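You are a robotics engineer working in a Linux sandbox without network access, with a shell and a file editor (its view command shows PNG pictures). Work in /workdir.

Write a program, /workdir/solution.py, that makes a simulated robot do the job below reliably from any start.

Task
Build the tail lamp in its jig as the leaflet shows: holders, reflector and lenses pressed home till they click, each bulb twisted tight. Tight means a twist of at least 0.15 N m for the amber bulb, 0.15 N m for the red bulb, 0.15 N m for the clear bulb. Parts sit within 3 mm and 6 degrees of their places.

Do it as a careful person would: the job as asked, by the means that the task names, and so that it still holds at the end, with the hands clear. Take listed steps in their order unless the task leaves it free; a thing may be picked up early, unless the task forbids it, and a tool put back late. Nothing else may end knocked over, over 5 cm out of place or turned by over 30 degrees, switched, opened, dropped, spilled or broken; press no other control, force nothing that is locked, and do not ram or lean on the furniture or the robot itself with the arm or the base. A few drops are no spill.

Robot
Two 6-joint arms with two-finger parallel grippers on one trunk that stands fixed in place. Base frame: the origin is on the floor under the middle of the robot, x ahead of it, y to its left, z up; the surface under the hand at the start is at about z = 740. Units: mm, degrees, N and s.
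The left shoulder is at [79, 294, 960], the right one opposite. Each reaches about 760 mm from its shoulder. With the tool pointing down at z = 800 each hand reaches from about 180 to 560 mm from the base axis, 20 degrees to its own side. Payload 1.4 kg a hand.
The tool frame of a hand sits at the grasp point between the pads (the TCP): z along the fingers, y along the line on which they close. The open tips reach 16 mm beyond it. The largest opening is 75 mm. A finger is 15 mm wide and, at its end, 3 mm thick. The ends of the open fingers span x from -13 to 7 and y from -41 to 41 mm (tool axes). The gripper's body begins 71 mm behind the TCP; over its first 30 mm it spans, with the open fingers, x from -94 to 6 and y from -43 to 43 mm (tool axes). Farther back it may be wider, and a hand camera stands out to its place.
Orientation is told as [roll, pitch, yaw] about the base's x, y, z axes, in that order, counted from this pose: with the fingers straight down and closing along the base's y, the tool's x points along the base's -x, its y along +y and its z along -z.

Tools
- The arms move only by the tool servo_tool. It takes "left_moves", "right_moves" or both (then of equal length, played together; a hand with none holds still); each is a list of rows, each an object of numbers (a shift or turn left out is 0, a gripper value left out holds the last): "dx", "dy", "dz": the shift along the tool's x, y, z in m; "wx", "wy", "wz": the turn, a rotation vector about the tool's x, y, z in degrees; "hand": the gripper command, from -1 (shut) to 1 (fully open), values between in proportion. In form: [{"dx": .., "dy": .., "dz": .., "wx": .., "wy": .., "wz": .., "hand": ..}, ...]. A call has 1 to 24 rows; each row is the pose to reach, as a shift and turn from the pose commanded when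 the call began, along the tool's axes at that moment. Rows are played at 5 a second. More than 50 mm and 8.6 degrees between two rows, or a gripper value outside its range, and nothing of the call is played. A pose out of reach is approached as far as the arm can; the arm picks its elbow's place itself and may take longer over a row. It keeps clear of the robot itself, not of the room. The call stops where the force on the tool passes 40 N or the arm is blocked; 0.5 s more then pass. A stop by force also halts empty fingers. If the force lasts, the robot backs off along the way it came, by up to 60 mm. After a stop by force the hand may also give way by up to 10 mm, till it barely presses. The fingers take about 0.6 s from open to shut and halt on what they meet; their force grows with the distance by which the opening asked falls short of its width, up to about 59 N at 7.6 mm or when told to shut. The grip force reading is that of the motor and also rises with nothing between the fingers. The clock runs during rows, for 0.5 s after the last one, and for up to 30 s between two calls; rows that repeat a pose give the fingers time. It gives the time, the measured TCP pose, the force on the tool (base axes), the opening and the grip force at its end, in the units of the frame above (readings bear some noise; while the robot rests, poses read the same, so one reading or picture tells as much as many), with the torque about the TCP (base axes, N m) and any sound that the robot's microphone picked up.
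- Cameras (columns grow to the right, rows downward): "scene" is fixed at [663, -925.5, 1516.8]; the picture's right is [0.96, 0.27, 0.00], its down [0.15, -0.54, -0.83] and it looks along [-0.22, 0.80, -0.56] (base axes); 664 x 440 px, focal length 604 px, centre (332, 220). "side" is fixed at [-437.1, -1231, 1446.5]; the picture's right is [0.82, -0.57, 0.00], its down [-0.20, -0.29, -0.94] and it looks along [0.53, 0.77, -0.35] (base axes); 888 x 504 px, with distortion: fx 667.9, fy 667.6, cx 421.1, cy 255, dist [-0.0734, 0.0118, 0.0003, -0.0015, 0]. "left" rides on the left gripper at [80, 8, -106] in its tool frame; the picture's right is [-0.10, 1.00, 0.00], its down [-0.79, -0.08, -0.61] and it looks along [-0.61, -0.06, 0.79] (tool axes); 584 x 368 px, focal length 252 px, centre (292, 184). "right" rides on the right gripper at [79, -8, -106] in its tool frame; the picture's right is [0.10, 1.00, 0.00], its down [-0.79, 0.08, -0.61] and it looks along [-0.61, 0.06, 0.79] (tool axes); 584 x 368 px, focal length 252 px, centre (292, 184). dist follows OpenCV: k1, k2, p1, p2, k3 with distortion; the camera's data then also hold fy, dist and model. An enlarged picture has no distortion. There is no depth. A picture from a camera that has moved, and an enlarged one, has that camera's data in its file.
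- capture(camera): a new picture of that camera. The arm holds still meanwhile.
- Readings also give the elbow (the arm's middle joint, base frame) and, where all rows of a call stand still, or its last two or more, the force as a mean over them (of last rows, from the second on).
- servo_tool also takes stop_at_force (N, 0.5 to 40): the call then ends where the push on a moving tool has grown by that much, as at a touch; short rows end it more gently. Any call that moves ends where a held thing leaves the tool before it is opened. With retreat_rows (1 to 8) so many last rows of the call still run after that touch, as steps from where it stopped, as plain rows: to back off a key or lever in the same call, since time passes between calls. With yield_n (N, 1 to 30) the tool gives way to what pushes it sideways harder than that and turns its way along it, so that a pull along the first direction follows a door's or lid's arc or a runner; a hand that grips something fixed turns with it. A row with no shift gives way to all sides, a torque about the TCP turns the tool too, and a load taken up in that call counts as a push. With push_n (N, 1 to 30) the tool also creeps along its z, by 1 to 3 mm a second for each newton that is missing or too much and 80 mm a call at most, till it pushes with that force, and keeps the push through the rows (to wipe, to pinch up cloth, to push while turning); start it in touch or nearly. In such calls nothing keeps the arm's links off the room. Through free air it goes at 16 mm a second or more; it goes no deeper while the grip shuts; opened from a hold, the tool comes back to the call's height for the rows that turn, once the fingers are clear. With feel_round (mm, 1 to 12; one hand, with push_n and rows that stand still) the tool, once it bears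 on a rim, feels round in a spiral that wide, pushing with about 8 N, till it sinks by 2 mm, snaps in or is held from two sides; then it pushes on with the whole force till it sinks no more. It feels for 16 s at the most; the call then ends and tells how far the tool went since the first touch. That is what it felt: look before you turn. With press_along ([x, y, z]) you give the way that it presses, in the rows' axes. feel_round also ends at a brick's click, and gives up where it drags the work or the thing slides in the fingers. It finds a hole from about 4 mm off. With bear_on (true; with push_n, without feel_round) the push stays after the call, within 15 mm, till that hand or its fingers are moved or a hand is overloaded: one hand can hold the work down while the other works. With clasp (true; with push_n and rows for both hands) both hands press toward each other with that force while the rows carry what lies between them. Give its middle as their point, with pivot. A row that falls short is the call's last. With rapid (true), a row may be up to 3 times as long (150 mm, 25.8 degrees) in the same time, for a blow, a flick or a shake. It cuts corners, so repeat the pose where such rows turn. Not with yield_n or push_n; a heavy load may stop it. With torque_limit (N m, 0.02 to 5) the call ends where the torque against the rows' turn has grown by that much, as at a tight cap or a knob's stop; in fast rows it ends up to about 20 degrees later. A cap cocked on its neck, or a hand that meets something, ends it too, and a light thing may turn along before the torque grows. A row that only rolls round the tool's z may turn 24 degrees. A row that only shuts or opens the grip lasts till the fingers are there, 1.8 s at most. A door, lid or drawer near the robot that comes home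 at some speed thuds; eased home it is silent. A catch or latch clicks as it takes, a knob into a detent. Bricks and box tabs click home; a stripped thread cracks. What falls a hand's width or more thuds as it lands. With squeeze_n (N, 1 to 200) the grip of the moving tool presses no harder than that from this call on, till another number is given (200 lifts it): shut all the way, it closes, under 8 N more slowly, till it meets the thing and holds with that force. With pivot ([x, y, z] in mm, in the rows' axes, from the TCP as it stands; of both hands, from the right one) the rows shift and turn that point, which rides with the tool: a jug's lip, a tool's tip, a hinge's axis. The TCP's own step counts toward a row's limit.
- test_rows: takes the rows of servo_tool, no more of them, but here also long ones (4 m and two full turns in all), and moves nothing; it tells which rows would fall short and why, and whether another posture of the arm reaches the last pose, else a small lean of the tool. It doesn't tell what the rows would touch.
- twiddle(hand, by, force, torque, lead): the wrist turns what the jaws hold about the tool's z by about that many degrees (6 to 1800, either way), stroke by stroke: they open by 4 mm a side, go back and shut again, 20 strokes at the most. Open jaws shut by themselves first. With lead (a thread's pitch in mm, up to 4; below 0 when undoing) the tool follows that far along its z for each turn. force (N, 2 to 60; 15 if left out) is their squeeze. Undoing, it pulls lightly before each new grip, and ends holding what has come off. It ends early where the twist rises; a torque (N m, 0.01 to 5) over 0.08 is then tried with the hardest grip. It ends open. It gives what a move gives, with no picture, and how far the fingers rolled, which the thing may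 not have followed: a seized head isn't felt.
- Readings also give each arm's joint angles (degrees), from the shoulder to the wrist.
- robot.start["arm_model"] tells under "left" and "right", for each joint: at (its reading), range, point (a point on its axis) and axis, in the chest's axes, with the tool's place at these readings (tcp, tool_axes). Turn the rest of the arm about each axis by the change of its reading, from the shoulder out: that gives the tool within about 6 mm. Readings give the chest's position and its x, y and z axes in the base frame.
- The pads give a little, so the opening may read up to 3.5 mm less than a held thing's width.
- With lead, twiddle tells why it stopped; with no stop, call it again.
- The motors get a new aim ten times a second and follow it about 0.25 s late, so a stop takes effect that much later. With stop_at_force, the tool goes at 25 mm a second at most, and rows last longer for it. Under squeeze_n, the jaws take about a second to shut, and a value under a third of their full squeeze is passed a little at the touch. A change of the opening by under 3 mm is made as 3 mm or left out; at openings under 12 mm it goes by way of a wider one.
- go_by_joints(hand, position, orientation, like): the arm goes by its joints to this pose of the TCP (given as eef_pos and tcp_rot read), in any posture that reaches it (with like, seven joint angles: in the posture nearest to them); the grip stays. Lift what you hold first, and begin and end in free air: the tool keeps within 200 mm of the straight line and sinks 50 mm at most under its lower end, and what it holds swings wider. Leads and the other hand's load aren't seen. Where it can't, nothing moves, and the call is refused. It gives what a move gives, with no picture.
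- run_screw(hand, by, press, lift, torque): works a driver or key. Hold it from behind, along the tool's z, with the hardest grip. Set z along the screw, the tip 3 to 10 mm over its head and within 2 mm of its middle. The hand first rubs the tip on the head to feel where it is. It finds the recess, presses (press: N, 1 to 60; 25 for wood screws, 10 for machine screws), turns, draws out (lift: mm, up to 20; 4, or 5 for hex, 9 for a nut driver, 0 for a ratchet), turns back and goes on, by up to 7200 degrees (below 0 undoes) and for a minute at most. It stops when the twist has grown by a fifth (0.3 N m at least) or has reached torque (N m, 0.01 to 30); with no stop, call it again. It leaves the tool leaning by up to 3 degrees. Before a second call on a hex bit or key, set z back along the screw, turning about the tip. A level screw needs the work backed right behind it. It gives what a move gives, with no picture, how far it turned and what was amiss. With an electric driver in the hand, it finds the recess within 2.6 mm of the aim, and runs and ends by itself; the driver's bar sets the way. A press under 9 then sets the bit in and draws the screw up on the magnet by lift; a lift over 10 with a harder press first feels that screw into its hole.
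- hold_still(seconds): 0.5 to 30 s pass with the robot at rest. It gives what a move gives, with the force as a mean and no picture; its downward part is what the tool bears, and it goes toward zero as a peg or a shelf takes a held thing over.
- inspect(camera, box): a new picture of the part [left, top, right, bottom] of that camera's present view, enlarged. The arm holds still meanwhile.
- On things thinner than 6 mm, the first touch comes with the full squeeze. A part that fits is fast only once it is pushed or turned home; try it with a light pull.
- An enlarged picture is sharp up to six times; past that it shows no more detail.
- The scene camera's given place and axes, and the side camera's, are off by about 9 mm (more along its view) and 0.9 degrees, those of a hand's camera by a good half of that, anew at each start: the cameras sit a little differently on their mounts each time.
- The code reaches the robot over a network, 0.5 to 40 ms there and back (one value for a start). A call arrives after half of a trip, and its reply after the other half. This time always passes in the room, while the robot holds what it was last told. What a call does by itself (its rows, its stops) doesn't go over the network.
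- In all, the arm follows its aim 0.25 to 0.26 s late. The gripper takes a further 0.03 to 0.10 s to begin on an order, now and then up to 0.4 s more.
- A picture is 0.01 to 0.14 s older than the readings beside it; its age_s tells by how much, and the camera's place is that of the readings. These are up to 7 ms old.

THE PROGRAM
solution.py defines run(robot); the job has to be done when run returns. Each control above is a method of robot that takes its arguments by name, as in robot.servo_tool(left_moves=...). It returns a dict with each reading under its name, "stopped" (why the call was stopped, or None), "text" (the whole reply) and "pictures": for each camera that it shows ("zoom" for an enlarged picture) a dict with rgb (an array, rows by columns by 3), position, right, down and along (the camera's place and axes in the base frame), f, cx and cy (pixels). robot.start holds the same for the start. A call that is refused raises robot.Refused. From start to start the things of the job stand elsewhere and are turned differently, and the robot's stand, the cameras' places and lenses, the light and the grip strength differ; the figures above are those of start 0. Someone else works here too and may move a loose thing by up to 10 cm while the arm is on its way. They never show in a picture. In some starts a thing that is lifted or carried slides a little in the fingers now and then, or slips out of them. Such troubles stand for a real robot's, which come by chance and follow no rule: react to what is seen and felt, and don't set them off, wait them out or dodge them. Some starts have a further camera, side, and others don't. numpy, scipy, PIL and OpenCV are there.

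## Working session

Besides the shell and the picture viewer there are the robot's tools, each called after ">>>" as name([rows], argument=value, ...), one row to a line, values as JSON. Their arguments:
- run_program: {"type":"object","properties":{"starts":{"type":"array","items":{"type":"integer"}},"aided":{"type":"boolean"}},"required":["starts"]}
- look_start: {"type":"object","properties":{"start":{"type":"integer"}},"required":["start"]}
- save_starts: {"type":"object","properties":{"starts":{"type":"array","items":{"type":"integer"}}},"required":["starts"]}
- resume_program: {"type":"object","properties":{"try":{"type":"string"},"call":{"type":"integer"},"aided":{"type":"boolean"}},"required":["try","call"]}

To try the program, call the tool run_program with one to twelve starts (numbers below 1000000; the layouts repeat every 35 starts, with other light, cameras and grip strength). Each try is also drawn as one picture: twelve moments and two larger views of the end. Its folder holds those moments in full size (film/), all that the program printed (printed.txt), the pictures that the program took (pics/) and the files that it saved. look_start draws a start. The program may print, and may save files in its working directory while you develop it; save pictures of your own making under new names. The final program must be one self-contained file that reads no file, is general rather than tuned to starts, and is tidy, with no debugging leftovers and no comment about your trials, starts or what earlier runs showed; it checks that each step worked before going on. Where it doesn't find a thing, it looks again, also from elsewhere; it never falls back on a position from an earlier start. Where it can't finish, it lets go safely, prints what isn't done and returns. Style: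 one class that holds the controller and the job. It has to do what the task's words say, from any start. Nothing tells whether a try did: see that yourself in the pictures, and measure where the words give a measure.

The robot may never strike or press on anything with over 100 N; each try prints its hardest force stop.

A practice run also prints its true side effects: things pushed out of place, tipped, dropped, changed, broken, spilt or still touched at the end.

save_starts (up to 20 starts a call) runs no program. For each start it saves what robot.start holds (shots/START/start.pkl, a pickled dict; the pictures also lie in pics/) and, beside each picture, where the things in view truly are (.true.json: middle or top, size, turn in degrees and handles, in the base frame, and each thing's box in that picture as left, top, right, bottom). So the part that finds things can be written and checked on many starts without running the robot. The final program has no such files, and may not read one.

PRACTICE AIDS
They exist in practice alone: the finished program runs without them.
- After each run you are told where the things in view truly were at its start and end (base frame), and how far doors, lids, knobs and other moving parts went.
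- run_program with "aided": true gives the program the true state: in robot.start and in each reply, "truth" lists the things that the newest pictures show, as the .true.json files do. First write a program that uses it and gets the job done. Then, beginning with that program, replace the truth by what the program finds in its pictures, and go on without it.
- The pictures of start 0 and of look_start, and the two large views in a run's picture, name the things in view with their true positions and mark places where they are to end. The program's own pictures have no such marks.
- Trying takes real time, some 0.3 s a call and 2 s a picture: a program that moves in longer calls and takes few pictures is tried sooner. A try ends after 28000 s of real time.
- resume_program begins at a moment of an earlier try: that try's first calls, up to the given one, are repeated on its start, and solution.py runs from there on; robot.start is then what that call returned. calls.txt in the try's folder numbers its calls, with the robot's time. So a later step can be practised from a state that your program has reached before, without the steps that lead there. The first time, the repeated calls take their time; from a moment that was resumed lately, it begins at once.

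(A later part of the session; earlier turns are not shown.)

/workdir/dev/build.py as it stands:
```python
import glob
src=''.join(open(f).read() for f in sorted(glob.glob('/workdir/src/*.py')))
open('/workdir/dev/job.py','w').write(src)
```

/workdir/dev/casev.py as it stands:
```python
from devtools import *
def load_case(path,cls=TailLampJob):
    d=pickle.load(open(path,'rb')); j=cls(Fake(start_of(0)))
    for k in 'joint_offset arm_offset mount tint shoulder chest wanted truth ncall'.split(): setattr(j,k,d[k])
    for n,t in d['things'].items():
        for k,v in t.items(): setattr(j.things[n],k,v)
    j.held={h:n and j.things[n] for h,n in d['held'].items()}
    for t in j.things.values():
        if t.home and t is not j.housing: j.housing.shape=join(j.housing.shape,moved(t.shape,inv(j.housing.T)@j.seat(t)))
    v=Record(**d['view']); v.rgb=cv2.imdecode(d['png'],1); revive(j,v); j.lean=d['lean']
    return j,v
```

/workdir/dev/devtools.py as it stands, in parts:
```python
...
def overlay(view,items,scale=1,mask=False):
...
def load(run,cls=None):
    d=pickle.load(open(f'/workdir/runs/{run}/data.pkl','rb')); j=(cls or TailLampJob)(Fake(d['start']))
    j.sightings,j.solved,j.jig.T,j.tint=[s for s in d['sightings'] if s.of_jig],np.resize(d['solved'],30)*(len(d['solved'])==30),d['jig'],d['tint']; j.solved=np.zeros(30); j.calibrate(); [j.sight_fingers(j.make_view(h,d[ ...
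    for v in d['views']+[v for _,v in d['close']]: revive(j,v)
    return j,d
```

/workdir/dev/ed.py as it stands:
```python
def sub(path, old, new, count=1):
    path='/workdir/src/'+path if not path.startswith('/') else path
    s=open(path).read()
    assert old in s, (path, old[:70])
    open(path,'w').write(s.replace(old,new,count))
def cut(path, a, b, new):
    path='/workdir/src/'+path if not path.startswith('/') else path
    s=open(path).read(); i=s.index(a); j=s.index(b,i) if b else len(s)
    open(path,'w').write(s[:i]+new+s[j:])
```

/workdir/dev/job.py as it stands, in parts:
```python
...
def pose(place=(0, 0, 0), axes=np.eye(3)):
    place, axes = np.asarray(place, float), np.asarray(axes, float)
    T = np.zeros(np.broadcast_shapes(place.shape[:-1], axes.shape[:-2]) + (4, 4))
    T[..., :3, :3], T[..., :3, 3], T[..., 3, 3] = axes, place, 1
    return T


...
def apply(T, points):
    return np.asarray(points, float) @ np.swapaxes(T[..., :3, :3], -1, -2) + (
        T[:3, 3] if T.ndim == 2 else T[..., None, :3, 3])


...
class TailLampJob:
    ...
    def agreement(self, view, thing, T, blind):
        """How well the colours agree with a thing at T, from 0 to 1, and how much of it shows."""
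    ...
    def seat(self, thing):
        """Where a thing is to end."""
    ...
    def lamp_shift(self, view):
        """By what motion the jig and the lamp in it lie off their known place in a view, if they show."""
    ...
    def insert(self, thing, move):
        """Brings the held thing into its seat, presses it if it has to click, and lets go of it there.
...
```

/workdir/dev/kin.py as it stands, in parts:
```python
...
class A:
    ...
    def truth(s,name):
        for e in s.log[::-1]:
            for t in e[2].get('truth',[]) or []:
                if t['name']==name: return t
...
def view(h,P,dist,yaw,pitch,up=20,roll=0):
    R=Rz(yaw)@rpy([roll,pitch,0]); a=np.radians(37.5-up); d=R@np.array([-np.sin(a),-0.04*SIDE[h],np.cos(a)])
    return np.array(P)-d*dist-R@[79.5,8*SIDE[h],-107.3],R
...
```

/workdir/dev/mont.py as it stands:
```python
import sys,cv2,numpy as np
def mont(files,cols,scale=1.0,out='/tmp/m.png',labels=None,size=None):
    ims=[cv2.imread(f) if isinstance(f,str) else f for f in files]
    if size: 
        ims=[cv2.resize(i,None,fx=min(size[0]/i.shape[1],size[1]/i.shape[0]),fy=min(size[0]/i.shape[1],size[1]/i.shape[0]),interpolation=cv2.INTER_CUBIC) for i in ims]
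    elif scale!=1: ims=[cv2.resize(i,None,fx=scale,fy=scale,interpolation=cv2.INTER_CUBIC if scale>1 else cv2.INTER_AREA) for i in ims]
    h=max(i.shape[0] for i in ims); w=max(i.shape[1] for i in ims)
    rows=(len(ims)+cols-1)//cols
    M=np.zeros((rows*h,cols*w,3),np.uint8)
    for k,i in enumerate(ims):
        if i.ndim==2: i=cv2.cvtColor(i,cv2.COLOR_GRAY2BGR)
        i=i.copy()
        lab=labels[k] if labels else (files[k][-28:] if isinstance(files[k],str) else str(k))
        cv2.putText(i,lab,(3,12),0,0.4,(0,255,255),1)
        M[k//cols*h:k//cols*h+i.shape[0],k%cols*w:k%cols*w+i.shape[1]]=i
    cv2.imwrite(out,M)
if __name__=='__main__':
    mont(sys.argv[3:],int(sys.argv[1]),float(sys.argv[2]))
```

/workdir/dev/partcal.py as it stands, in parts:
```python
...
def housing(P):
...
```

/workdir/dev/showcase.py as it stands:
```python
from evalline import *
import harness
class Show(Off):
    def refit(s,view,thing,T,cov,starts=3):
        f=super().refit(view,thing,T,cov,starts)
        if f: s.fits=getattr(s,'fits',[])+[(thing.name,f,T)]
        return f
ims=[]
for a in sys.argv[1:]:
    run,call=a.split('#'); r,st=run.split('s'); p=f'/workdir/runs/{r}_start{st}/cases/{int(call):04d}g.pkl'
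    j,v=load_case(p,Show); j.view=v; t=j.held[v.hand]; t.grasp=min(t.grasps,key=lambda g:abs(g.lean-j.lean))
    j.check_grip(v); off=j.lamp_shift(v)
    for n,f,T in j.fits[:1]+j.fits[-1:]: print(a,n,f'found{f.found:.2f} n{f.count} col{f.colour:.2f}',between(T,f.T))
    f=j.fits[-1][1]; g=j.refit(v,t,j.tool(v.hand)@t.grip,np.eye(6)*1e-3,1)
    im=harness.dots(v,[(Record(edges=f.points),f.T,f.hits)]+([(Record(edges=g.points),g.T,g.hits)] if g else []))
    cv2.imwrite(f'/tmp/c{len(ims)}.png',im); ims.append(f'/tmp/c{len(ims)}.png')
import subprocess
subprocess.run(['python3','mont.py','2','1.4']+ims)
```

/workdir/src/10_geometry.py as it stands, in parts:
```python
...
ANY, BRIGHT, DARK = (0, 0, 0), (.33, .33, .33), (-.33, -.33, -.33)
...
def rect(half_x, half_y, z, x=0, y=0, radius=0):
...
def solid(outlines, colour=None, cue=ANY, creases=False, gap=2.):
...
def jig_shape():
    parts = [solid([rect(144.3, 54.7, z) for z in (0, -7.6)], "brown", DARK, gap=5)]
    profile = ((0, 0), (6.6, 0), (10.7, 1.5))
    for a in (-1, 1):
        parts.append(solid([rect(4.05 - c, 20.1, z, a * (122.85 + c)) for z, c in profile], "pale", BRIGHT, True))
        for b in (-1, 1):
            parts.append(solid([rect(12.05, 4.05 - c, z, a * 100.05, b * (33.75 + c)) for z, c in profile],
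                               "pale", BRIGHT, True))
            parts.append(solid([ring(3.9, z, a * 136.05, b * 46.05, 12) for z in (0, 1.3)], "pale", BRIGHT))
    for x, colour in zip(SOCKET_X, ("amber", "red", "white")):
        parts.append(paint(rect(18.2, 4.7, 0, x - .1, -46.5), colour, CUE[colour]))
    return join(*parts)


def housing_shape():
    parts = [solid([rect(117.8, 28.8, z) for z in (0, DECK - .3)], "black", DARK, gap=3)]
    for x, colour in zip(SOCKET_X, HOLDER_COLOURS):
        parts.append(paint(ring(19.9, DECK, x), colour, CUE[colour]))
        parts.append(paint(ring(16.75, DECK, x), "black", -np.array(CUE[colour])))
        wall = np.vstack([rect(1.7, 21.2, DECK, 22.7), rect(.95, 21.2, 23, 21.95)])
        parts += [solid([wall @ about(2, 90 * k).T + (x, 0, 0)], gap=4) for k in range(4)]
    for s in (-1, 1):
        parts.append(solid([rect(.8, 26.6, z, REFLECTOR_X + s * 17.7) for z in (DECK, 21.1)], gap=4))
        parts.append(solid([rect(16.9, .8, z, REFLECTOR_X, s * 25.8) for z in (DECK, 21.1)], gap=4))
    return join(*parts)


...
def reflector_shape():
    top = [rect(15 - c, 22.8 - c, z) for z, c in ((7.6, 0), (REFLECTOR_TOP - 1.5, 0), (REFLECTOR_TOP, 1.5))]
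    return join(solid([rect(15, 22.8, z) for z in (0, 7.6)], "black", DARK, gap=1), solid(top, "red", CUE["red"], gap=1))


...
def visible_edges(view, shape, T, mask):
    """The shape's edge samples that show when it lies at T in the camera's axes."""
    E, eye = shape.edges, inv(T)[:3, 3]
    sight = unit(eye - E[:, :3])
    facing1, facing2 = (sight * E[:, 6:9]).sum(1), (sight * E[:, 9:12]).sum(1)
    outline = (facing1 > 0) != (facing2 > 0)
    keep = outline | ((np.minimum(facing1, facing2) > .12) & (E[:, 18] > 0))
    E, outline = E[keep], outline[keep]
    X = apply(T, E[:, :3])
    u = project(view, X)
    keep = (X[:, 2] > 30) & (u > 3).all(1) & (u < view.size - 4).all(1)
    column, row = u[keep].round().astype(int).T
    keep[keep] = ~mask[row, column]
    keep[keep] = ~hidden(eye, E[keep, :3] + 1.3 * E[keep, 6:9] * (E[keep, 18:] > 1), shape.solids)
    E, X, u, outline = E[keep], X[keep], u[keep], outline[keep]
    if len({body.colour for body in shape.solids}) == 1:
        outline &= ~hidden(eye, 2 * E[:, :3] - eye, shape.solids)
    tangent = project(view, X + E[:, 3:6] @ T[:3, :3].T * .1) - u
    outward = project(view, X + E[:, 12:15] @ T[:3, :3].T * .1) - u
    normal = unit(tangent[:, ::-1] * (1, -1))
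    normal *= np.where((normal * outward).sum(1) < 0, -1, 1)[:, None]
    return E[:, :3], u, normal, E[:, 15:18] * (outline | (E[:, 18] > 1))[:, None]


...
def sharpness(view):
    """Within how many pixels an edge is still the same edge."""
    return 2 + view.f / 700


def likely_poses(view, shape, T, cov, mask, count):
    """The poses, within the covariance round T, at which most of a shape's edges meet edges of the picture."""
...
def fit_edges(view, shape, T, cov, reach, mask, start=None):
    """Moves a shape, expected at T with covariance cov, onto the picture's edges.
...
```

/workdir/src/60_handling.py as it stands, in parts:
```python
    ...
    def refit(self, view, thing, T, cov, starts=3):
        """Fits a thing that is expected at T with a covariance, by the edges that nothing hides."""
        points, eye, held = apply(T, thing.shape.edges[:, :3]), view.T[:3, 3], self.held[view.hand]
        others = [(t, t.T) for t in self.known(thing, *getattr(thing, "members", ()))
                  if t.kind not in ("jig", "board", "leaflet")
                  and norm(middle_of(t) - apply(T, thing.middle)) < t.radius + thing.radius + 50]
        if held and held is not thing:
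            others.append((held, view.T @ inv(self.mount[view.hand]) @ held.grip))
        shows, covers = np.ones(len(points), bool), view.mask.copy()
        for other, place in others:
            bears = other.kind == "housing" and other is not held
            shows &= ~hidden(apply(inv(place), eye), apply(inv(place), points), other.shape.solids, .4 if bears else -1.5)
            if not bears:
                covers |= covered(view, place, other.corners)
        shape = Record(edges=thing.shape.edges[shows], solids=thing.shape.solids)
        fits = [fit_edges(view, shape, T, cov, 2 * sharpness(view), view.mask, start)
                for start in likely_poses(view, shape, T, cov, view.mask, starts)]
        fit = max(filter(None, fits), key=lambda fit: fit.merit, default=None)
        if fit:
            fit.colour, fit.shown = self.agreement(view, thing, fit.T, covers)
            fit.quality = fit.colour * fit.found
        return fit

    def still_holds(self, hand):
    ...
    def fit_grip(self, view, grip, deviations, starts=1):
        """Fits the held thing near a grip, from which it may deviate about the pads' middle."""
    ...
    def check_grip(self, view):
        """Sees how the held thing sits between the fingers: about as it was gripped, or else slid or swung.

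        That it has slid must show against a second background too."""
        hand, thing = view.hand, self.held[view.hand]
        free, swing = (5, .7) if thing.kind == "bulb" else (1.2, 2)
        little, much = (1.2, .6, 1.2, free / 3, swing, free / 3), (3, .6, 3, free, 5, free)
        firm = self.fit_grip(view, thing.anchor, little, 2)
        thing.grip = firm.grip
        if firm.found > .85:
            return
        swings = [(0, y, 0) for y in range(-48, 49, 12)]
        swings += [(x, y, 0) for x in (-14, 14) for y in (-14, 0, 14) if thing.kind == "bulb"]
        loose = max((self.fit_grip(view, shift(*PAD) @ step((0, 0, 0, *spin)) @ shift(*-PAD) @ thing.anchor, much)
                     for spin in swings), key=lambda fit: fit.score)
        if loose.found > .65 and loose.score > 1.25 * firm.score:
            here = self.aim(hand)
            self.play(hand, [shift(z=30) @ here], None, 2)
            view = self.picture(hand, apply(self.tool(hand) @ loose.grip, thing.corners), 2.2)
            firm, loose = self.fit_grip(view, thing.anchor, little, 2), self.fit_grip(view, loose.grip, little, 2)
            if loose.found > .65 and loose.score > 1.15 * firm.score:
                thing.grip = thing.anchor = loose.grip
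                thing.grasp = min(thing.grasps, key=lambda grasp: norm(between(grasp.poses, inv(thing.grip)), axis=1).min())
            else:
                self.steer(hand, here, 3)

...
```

View /tmp/m.png

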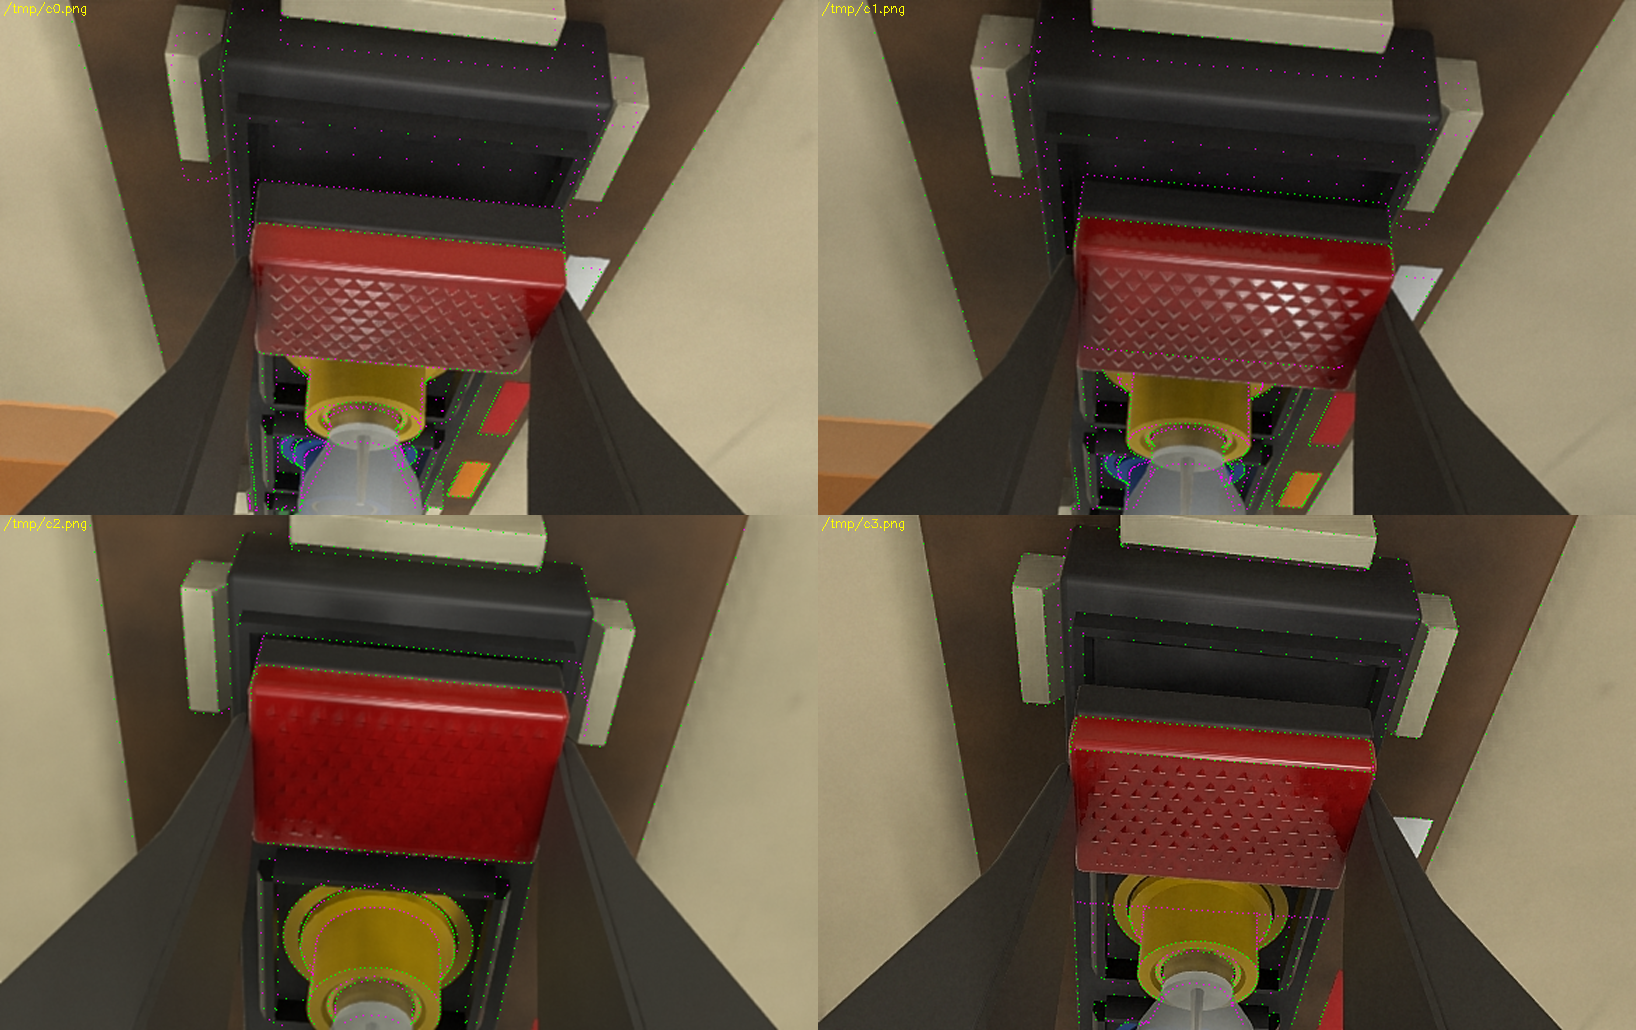

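```bash
cd /workdir && awk '/plan reflector/{f=1} f{print} /= install reflector/{exit}' runs/029_start6/log.txt | cut -c1-230 | head -60; python3 - <<'E'
import pickle
d=pickle.load(open('/workdir/runs/029_start6/cases/0398g.pkl','rb')) if 0 else None
E
```

```text
 plan reflector right lean-12 cost1.0 final=True to[496.4 -97.5 787.5]
  #383 t470 r15  at[ 403.8 -449.4  846. ] F[-1.   0.2 -0.3] M0.07 w74.8 g0 
 accept reflector True q0.83 at[ 388.3 -442.   747.7] tilt3 err[-6.7 -5.   0.7] ttilt0 #384
= locate reflector -> True #384 t470
 plan reflector right lean-12 cost0.8 final=True to[496.4 -97.5 787.5]
  #386 t472 r8  at[ 389.  -441.9  823.2] F[ 1.5 -0.8 -1.6] M-0.02 w74.8 g0 
 refit reflector q0.94 found0.99 col0.95 n227 d[ 4.9 -1.4  0.4] rot[ 0.5 -4.2  0.4] #387 true[395.0, -437.0, 747.0] tilt0 mine[ 393.2 -443.4  748.1]
  #388 t474 r4 stop12 at[ 389.8 -443.7  793.3] F[-0.7  0.6  0.4] M-0.02 w56.7 g0 
  #389 t476 r7 stop10 at[ 391.  -443.5  762.8] F[ 0.2 -0.8  1.4] M-0.02 w56.7 g0 
  #390 t477 r1 sque30.0 at[ 390.8 -443.3  761.6] F[ 1.3 -1.4  3.9] M0.01 w44.9 g30 
  #391 t478 r3  at[ 393.8 -444.1  822.7] F[-0.8  0.3 -1.2] M-0.01 w44.9 g29 
= pick reflector -> True #391 t478
  #393 t482 r14  at[493.7 -94.4 820.9] F[-2.4 -1.2  0.4] M-0.05 w44.9 g29 
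 refit reflector q0.64 found0.71 col0.91 n171 d[-0.4 -0.6 -3. ] rot[-0.3 -0.9  0.2] #394 true[495.0, -90.0, 806.0] tilt1 mine[493.5 -92.7 804.7]
 refit jig q0.67 found0.76 col0.88 n1192 d[ 1.  -2.  -0.6] rot[-0.2  0.8 -0.1] #394 
 lineup reflector est[-4.1  3.9 34.1] tilt1 err[-0.1 -1.1  0.3] ttilt1 #394
  #395 t483 r2 stop12 at[ 498.7 -100.1  821.1] F[-3.4 -1.4  0.5] M-0.01 w44.9 g29 
  #396 t485 r3 stop12 at[ 500.  -100.3  797.3] F[-0.4  0.3  0.5] M-0.03 w44.9 g29 
  #397 t486 r2 stop12 at[499.1 -97.3 798.1] F[-3.1 -1.5 -0.5] M0.0 w44.9 g30 
 refit reflector q0.42 found0.70 col0.60 n158 d[-0.5  1.2  2.3] rot[-0.4 -0.7  0.5] #398 true[500.0, -93.0, 784.0] tilt1 mine[498.4 -93.5 787.4]
 refit jig q0.63 found0.73 col0.86 n636 d[ 0.8 -1.8 -0.6] rot[-0.2  0.9  0. ] #398 
 lineup reflector est[ 1.2  2.7 16.8] tilt1 err[0.2 0.7 5. ] ttilt1 #398
  #399 t487 r1  at[498.1 -97.5 812. ] F[ 0.4  0.3 -0.8] M-0.01 w44.9 g29 
  #400 t488 r2 stop12 at[ 496.6 -100.6  812.6] F[ 1.2  1.4 -0.7] M0.02 w44.9 g29 
  #401 t489 r2 stop12 at[ 496.1 -100.8  814.4] F[ 1.2 -0.1 -1. ] M0.01 w44.9 g30 
  #402 t491 r3 stop12 at[498.8 -99.9 793.4] F[ 0.2 -0.2  0. ] M0.01 w44.9 g29 
 refit reflector q0.44 found0.73 col0.60 n157 d[-0.5  1.4  2. ] rot[-0.4 -0.   0.5] #403 true[500.0, -95.0, 779.0] tilt1 mine[497.9 -96.1 782.1]
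 refit jig q0.59 found0.70 col0.84 n709 d[ 1.  -2.5 -1.4] rot[-0.2  0.7 -0. ] #403 
 lineup reflector est[ 0.8  0.8 12.2] tilt0 err[-0.2  0.8  5.4] ttilt1 #403
  #404 t492 r2 stop12 at[498.  -99.6 788.9] F[1.9 1.2 2.8] M-0.03 w44.9 g29 
  #405 t493 r4 stop10 at[498.1 -99.8 788.3] F[-0.4  0.9  4.7] M0.03 w44.9 g30 stopped in row 4 (right hand): FORCE
  #406 t495 r4 stop10 at[498.1 -99.6 787.5] F[-2.2 -1.4 -0.3] M0.02 w44.9 g30 heard: snap | stopped in row 4 (right hand): FORCE
  #407 t496 r1 sque50.0 at[498.2 -99.9 787.6] F[2.5 0.3 3. ] M0.0 w44.7 g47 
  #408 t497 r1 sque200 at[498.  -98.7 787.9] F[-0.6 -0.7  0.8] M-0.03 w51.9 g0 
  #409 t498 r2  at[ 498.9 -100.1  832.3] F[-1.2 -1.5 -0.3] M0.01 w51.9 g0 
= insert reflector -> True #409 t498
  #411 t501 r12  at[464.5 -26.7 858.2] F[2.4 1.  0.4] M0.05 w74.8 g0 
 refit jig q0.35 found0.97 col0.36 n453 d[0.3 1.1 0.7] rot[-0.1  0.4  0. ] #412 
 refit housing q0.55 found0.64 col0.86 n1785 d[-0.4 -0.6  0.9] rot[-0.   0.5  0.3] #412 true[499.0, -1.0, 760.0] tilt0 mine[495.9   0.3 761.1]
= sight_seated housing -> [ 0.5 -0.4  0.9 -0.   0.5  0.3] #412 t501
= check_housing  -> True #412 t501
= install reflector -> True #412 t501
```

```bash
cd /workdir/dev && python3 - <<'E'
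from ed import *
sub('10_geometry.py','"brown", DARK, gap=5)]','"brown", DARK)]')
sub('10_geometry.py','"black", DARK, gap=3)]','"black", DARK)]')
sub('10_geometry.py','''    keep[keep] = ~mask[row, column]
''','''    keep[keep] = ~mask[row, column]
    if keep.sum() > 400:
        # Far and finely drawn edges must not outweigh near ones: one sample is kept in each small square.
        squares = (u[keep] * 90 / view.f).astype(int) @ (1, 1000)
        keep[keep] = np.isin(np.arange(len(squares)), np.unique(squares, return_index=True)[1])
''')
sub('60_handling.py','''        fits = [fit_edges(view, shape, T, cov, 2 * sharpness(view), view.mask, start)
                for start in likely_poses(view, shape, T, cov, view.mask, starts)]
        fit = max(filter(None, fits), key=lambda fit: fit.merit, default=None)
        if fit:
            fit.colour, fit.shown = self.agreement(view, thing, fit.T, covers)
            fit.quality = fit.colour * fit.found
        return fit
''','''        fits = list(filter(None, (fit_edges(view, shape, T, cov, 2 * sharpness(view), view.mask, start)
                                  for start in likely_poses(view, shape, T, cov, view.mask, starts))))
        for fit in fits:
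            fit.colour = self.agreement(view, thing, fit.T, covers)[0]
            fit.quality = fit.colour * fit.found
        return max(fits, key=lambda fit: fit.merit + fit.colour, default=None)
''')
sub('60_handling.py','firm = self.fit_grip(view, thing.anchor, little, 2)\n','firm = self.fit_grip(view, thing.anchor, little, 3)\n')
E
grep -n "\.shown" ../src/*.py; python3 build.py; time OMP_NUM_THREADS=1 python3 evalline.py n
```

```text
none ['031_start3/cases/0763g']
holder 89 xy med 1.08 p90 2.05 max 3.5 z mean 0.5 sd 0.9 slid 0 cpu 0.10 0.13
    029s5#0199[-0.5  2.8  0.3]t-1 029s5#0202[-0.4  3.2  0.8]t-1 029s5#0207[0.4 2.8 0.5]t-1 029s5#0212[-0.1  3.5  0.5]t-1 031s3#0217[2.7 0.1 0.7]t-0
bulb 92 xy med 1.19 p90 2.67 max 128.8 z mean 0.1 sd 1.8 slid 3 cpu 0.10 0.25
    026s0#0371[5.  3.4 2.6]t29S 026s0#0374[6.2 3.6 2. ]t35S 029s0#0280[-0.1  1.3 -0.2]t-16 029s2#0479[-0.4  0.  -0.9]t-16 029s2#0585[-120.1  -46.6   15.2]t80 029s4#0330[ 2.4 -1.4 -0.7]t-2 031s10#0347[ 2.7  0.2 -0.4]t0 031s2#0500[-3.5  0.   0.5]t2 031s3#0340[ 3.  -0.  -0.2]t-1 031s7#0354[ 2.6  0.8 -0.4]t-1 031s9#0460[-0.4 -3.8  0.4]t-0 031s9#0463[-0.9 -5.   0.3]t-1
reflector 46 xy med 1.04 p90 4.88 max 18.1 z mean 0.2 sd 2.0 slid 5 cpu 0.18 0.17
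    029s3#0689[-2.3 -4.6  5.7]t3 029s3#0705[-2.6 -8.4 -1.2]t31S 029s4#0503[0.4 2.4 5.2]t1 031s2#0547[ 0.5 -4.7  5.5]t2 031s2#0564[ 1.5  4.  -7.5]t27S 031s7#0474[ 1.6 -2.2  1. ]t-1 031s7#0486[ 0.4 -0.4 -1.6]t-8 031s7#0490[ 0.8 -5.  -1.9]t-8 031s7#0511[1.7 8.9 0.1]t46S 031s7#0526[ 0.7  1.1 -1.9]t-8 031s7#0550[ 2.3 17.9  3.3]t51S
lens 66 xy med 1.34 p90 2.64 max 7.5 z mean 0.8 sd 4.4 slid 2 cpu 0.08 0.17
    029s4#0591[0.  2.8 1. ]t1 029s4#0598[ 0.  -3.7 -0.8]t-1 029s4#0609[ 3.6 -0.3  2.2]t1 029s6#0487[ 0.6 -3.  -1.1]t2 031s2#0683[-0.2  2.6  0.6]t2 031s3#0685[-0.6  7.5 -6.6]t23S 031s3#0723[ 2.3  1.3 -0.1]t0 031s3#0808[-0.2  3.4  0.5]t1 031s7#0590[ 0.1 -0.3 14.8]t0 031s7#0595[-0.6  0.5 16.9]t2 031s7#0602[ 0.3 -0.  17.8]t-2 031s7#0609[ 0.2 -1.  16.8]t-1 031s9#0576[-1.   0.3  7.5]t36S
real	1m53.564s
user	3m40.743s
sys	0m1.947s
```

```bash
cd /workdir/dev && OMP_NUM_THREADS=1 python3 showcase.py 029s3#689 031s2#547 031s7#490 031s7#550 031s3#685 029s5#212
```

```text
029s3#689 reflector found0.83 n169 col0.95 [-6.1  0.5  3.5  0.   4.  -0.1]
029s3#689 jig found0.82 n397 col0.83 [ 2.   0.6 -1.8 -0.7  0.8  0.1]
031s2#547 reflector found0.84 n168 col0.95 [ 5.3  0.4  2.7  0.2 -3.3  0.1]
031s2#547 jig found0.79 n413 col0.84 [ 2.   0.5 -0.6 -0.5  0.7 -0.1]
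031s7#490 reflector found0.57 n173 col0.69 [-1.4  0.6 -2.6  0.3  0.6 -0.3]
031s7#490 jig found0.68 n452 col0.82 [-2.9  0.  -0.5 -0.3  1.2 -0. ]
031s7#550 reflector found0.55 n167 col0.73 [-0.7  0.1  0.4 -0.3  5.5  0.2]
031s7#550 jig found0.70 n384 col0.82 [ 0.1 -0.7  1.3 -0.5  1.4  0.2]
031s3#685 red lens found0.80 n106 col0.75 [-1.5 -1.   4.3 -0.7  2.7  0.2]
031s3#685 jig found0.84 n265 col0.68 [ 4.4  2.6 -0.9  0.5 -0.9 -0.1]
029s5#212 yellow holder found0.90 n135 col0.87 [0.7 0.4 0.1 0.1 1.7 0. ]
029s5#212 jig found0.67 n618 col0.00 [ 4.7 -0.6  0.4 -0.2 -0.7 -0.3]
```

View /tmp/m.png

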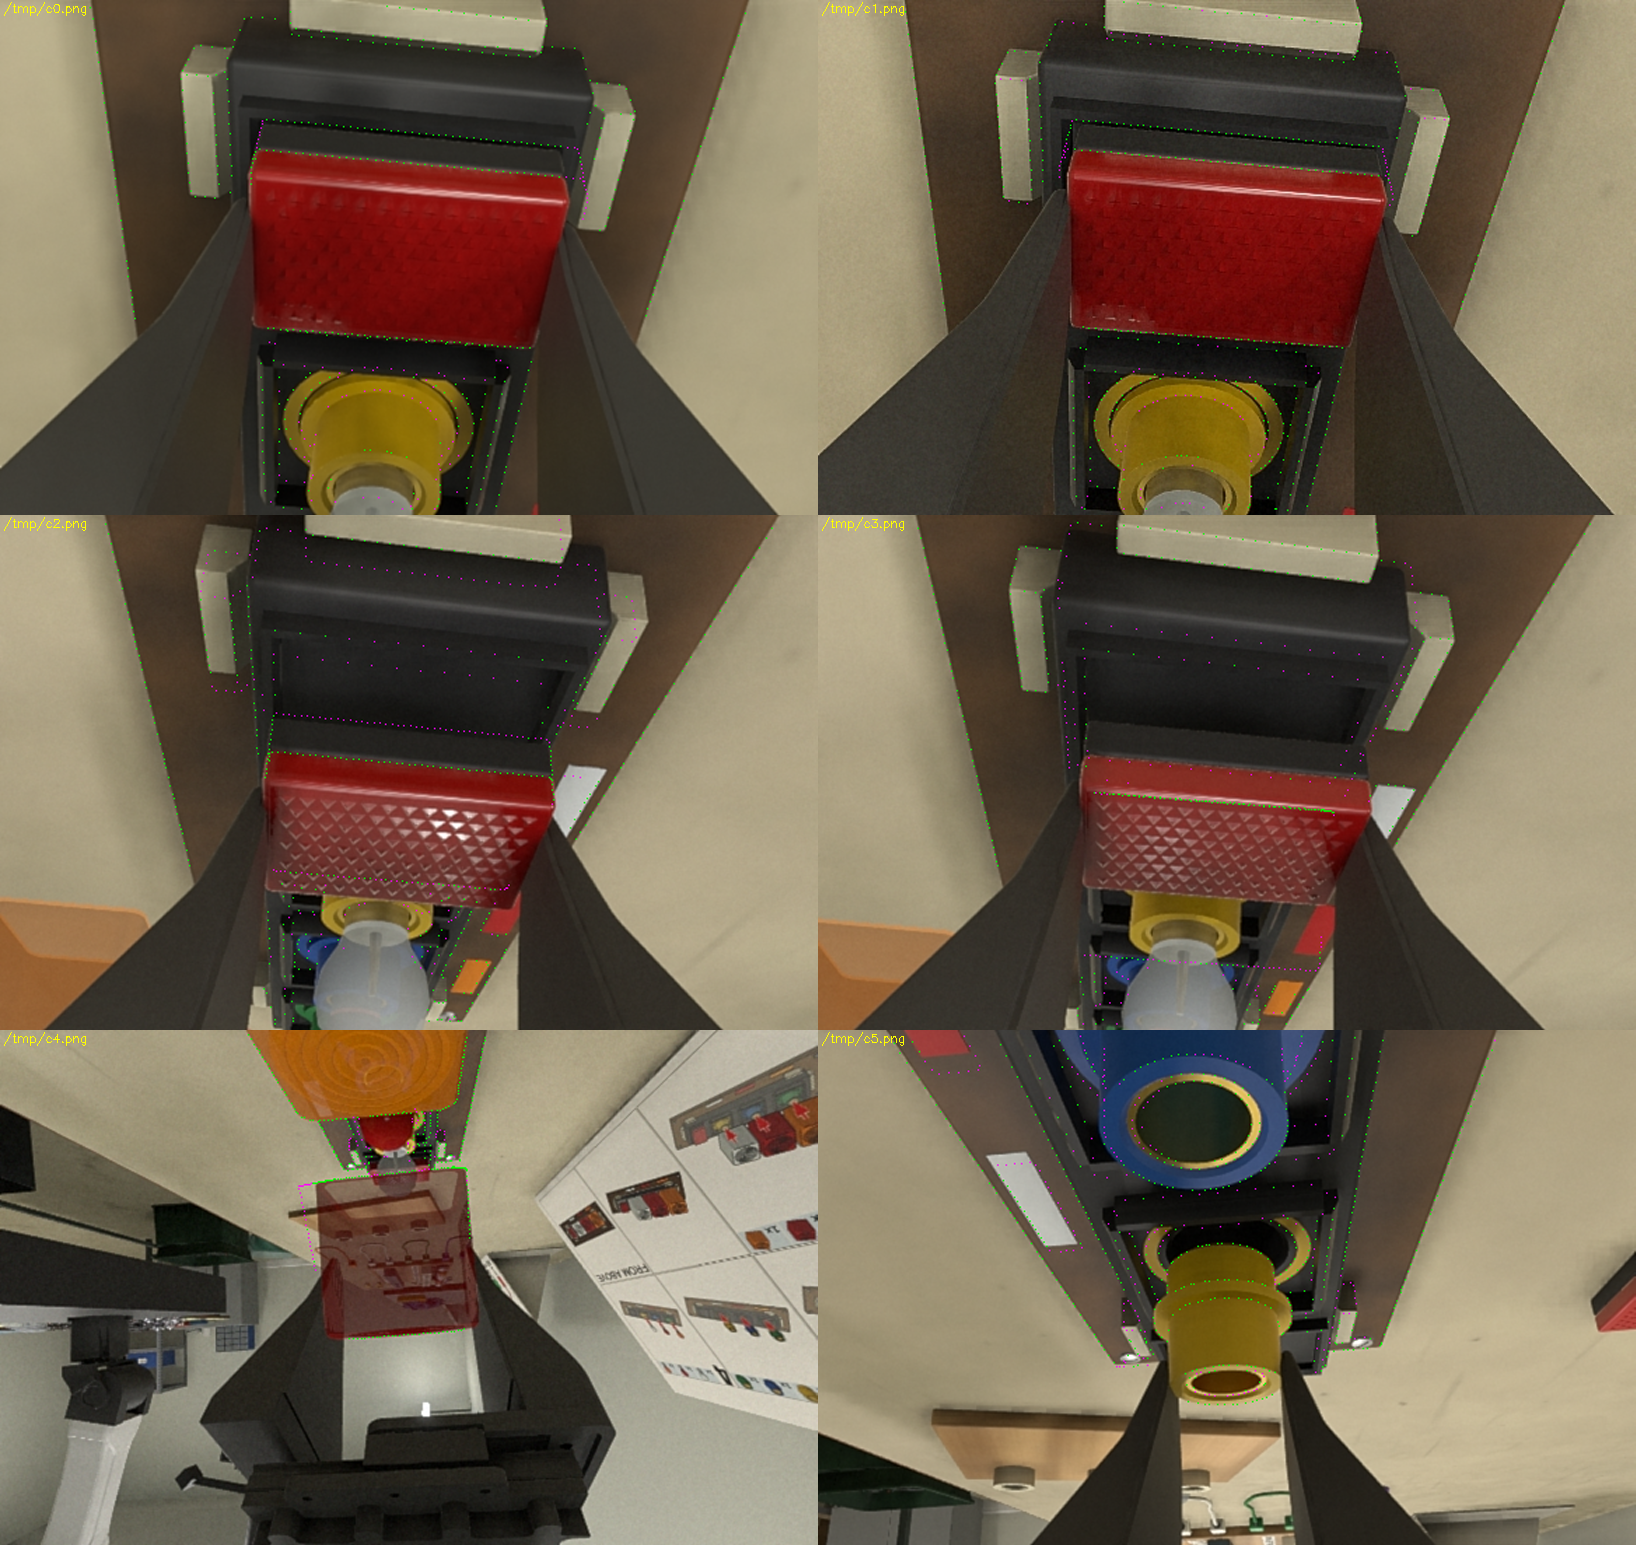

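```bash
cd /workdir/dev && cat > /tmp/z.py <<'E'
import sys; sys.path.insert(0,'/workdir/dev')
from evalline import *
import harness
j,v=load_case('/workdir/runs/029_start3/cases/0689g.pkl',Off); j.view=v; t=j.held[v.hand]
tool=j.tool(v.hand); off=j.lamp_shift(v); tr=j.truth['red reflector']; hs=j.truth['tail lamp housing']
frame=pose(np.array(hs['centre'])-(0,0,12),j.jig.T[:3,:3]); true=np.array(tr['centre'])-apply(frame@inv(j.housing.T)@j.seat(t),t.middle)
print(tr,v.f,j.mount[v.hand][:3,3],t.width)
for n,g in (('anchor',t.anchor),('grip',t.grip)):
    print(n,apply(tool@g,t.middle)-apply(off@j.seat(t),t.middle)-true, g[:3,3])
f=j.fit_grip(v,t.anchor,(1.2,.6,1.2,.4,2,.4),3)
print(apply(tool@f.grip,t.middle)-apply(off@j.seat(t),t.middle)-true)
a=overlay(v,[(t.shape,tool@t.anchor)],3)[200:850,450:1350]; b=overlay(v,[(t.shape,tool@f.grip)],3)[200:850,450:1350]
cv2.imwrite('/tmp/m.png',np.hstack([a,b]))
E
python3 /tmp/z.py; grep -n "reflector" ../runs/029_start3/log.txt | cut -c1-200 | sed -n 1,30p
```

```text
{'name': 'red reflector', 'centre': [499.0, -97.0, 780.0], 'size': [30.0, 46.0, 14.0], 'yaw': -90.0, 'tilt': 1, 'foot_top_z': [772.0, 787.0]} 653.2 [  85.6   -5.  -100.5] 45.2
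anchor [-1.7  1.1  2.3] [-1.   0.  20.6]
grip [-1.3  2.5  4. ] [-2.4 -0.4 18.9]
[-2.3 -4.6  5.6]
45: accept reflector True q0.68 at[ 338.7 -143.4  746.4] tilt4 err[-4.3 -0.4 -0.6] ttilt0 #76
743: plan reflector right lean0 cost0.0 final=True to[496.5 -95.5 786.6]
746: accept reflector True q0.60 at[ 338.1 -144.   747.4] tilt2 err[-4.9 -1.   0.4] ttilt0 #676
747:= locate reflector -> True #676 t593
748: plan reflector right lean0 cost0.1 final=True to[496.5 -95.5 786.6]
750: refit reflector q0.85 found1.00 col0.86 n226 d[2.4 1.5 1.4] rot[ 0.1 -3.7  0.3] #679 true[343.0, -143.0, 747.0] tilt0 mine[ 340.4 -142.6  748.7]
755:= pick reflector -> True #683 t602
757: refit reflector q0.50 found0.72 col0.70 n157 d[0.4 1.4 1.7] rot[-0.1  0.3  0.1] #686 true[498.0, -90.0, 806.0] tilt1 mine[497.  -90.5 807.9]
759: lineup reflector est[-0.5  6.3 37.5] tilt0 err[-0.1  2.3  3.7] ttilt1 #686
762: refit reflector q0.49 found0.70 col0.71 n158 d[0.5 0.7 2.4] rot[-0.1  0.5  0.1] #689 true[499.0, -97.0, 780.0] tilt1 mine[496.8 -97.6 781.6]
764: refit reflector q0.49 found0.70 col0.70 n158 d[0.5 0.7 2.5] rot[-0.1  0.4  0.1] #691 true[496.0, -98.0, 805.0] tilt1 mine[494.7 -98.6 809.3]
765: refit reflector q0.52 found0.56 col0.93 n170 d[-0.1 -0.1 -0.2] rot[0.2 0.8 0.1] #691 true[496.0, -98.0, 805.0] tilt1 mine[ 493.6 -105.2  810.3]
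768: lineup reflector est[ 1.3 -0.4 14. ] tilt1 err[-0.3  1.6  4.2] ttilt1 #692
781: refit reflector q0.58 found0.63 col0.92 n171 d[ 0.5 -1.5 -1.4] rot[ 0.3  6.6 -0.1] #705 true[500.0, -97.0, 776.0] tilt7 mine[498.3 -99.7 774.6]
783: refit reflector q0.60 found0.65 col0.93 n172 d[ 0.5 -1.2 -1.9] rot[ 0.3  6.6 -0.1] #707 true[499.0, -97.0, 804.0] tilt7 mine[496.8 -97.6 802.8]
784: refit reflector q0.39 found0.52 col0.76 n176 d[ 0.1 -0.1  0.1] rot[ 0.2 -0.   0.1] #707 true[499.0, -97.0, 804.0] tilt7 mine[ 495.3 -105.7  801.9]
787: lineup reflector est[ 2.3 -2.9  4.9] tilt4 err[-0.3  0.1 -1.9] ttilt7 #708
792: refit reflector q0.62 found0.67 col0.91 n172 d[ 0.6 -1.1 -1.9] rot[ 0.2  6.5 -0.2] #713 true[500.0, -95.0, 784.0] tilt2 mine[497.7 -96.5 780.9]
794: lineup reflector est[ 1.1 -1.1 11.1] tilt1 err[-0.4 -0.1 -0.7] ttilt2 #713
804:= insert reflector -> True #722 t643
810:= install reflector -> True #725 t646
```

View /tmp/m.png

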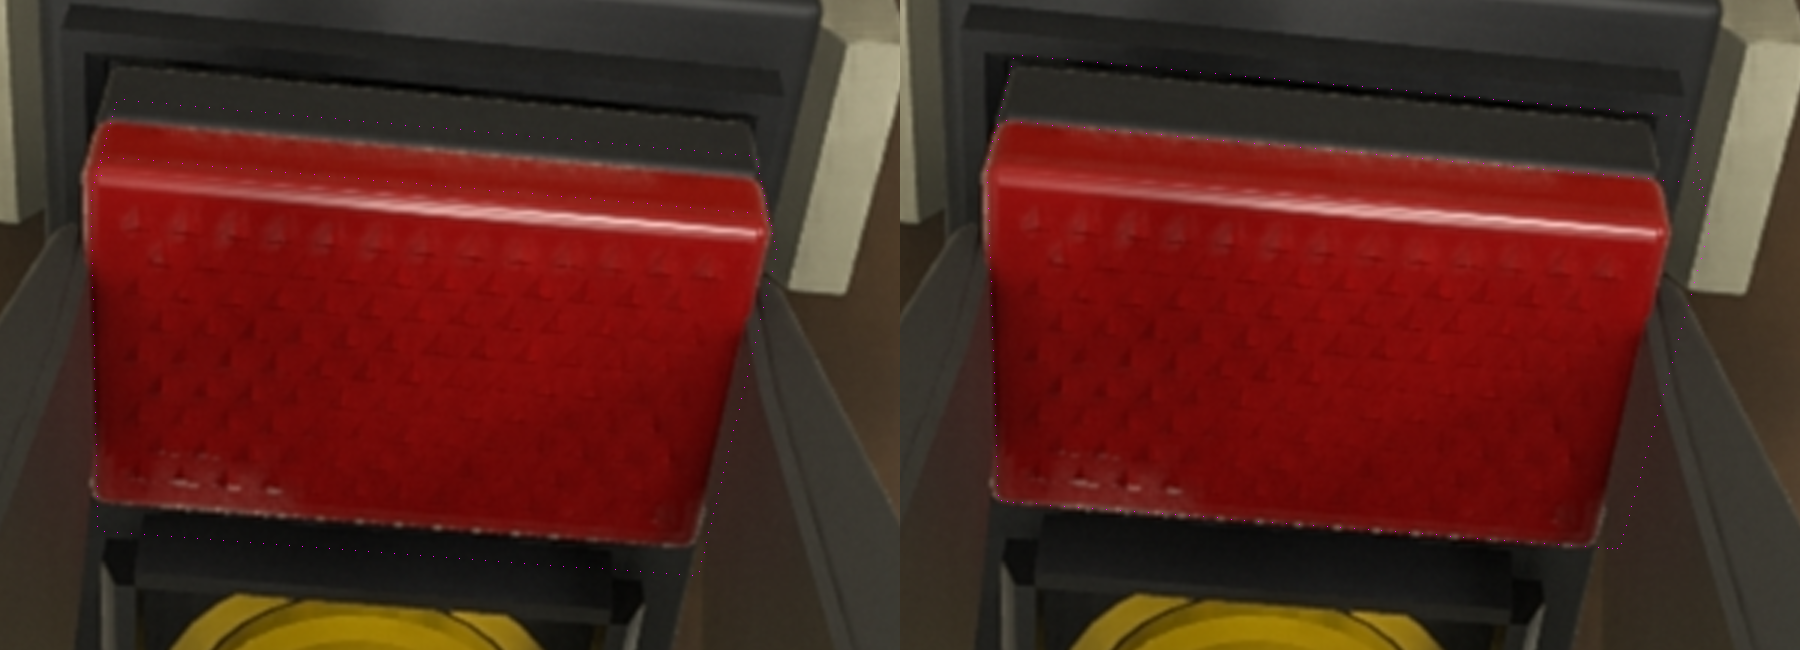

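```bash
cd /workdir/dev && python3 - <<'E'
from ed import *
sub('10_geometry.py','solid([rect(15, 22.8, z) for z in (0, 7.6)], "black", DARK, gap=1)','solid([rect(15, 22.8, z) for z in (0, 7.6)], "black", gap=1)')
E
python3 build.py; time OMP_NUM_THREADS=1 python3 evalline.py n reflector
```

```text
none []
reflector 46 xy med 1.31 p90 2.03 max 5.8 z mean 0.7 sd 1.0 slid 0 cpu 0.06 0.17
    029s4#0503[0.3 2.6 5.5]t1 031s7#0490[ 0.9 -5.7  1. ]t1 031s7#0511[ 0.6 -4.5  0.4]t1
real	0m12.975s
user	0m24.562s
sys	0m0.343s
```

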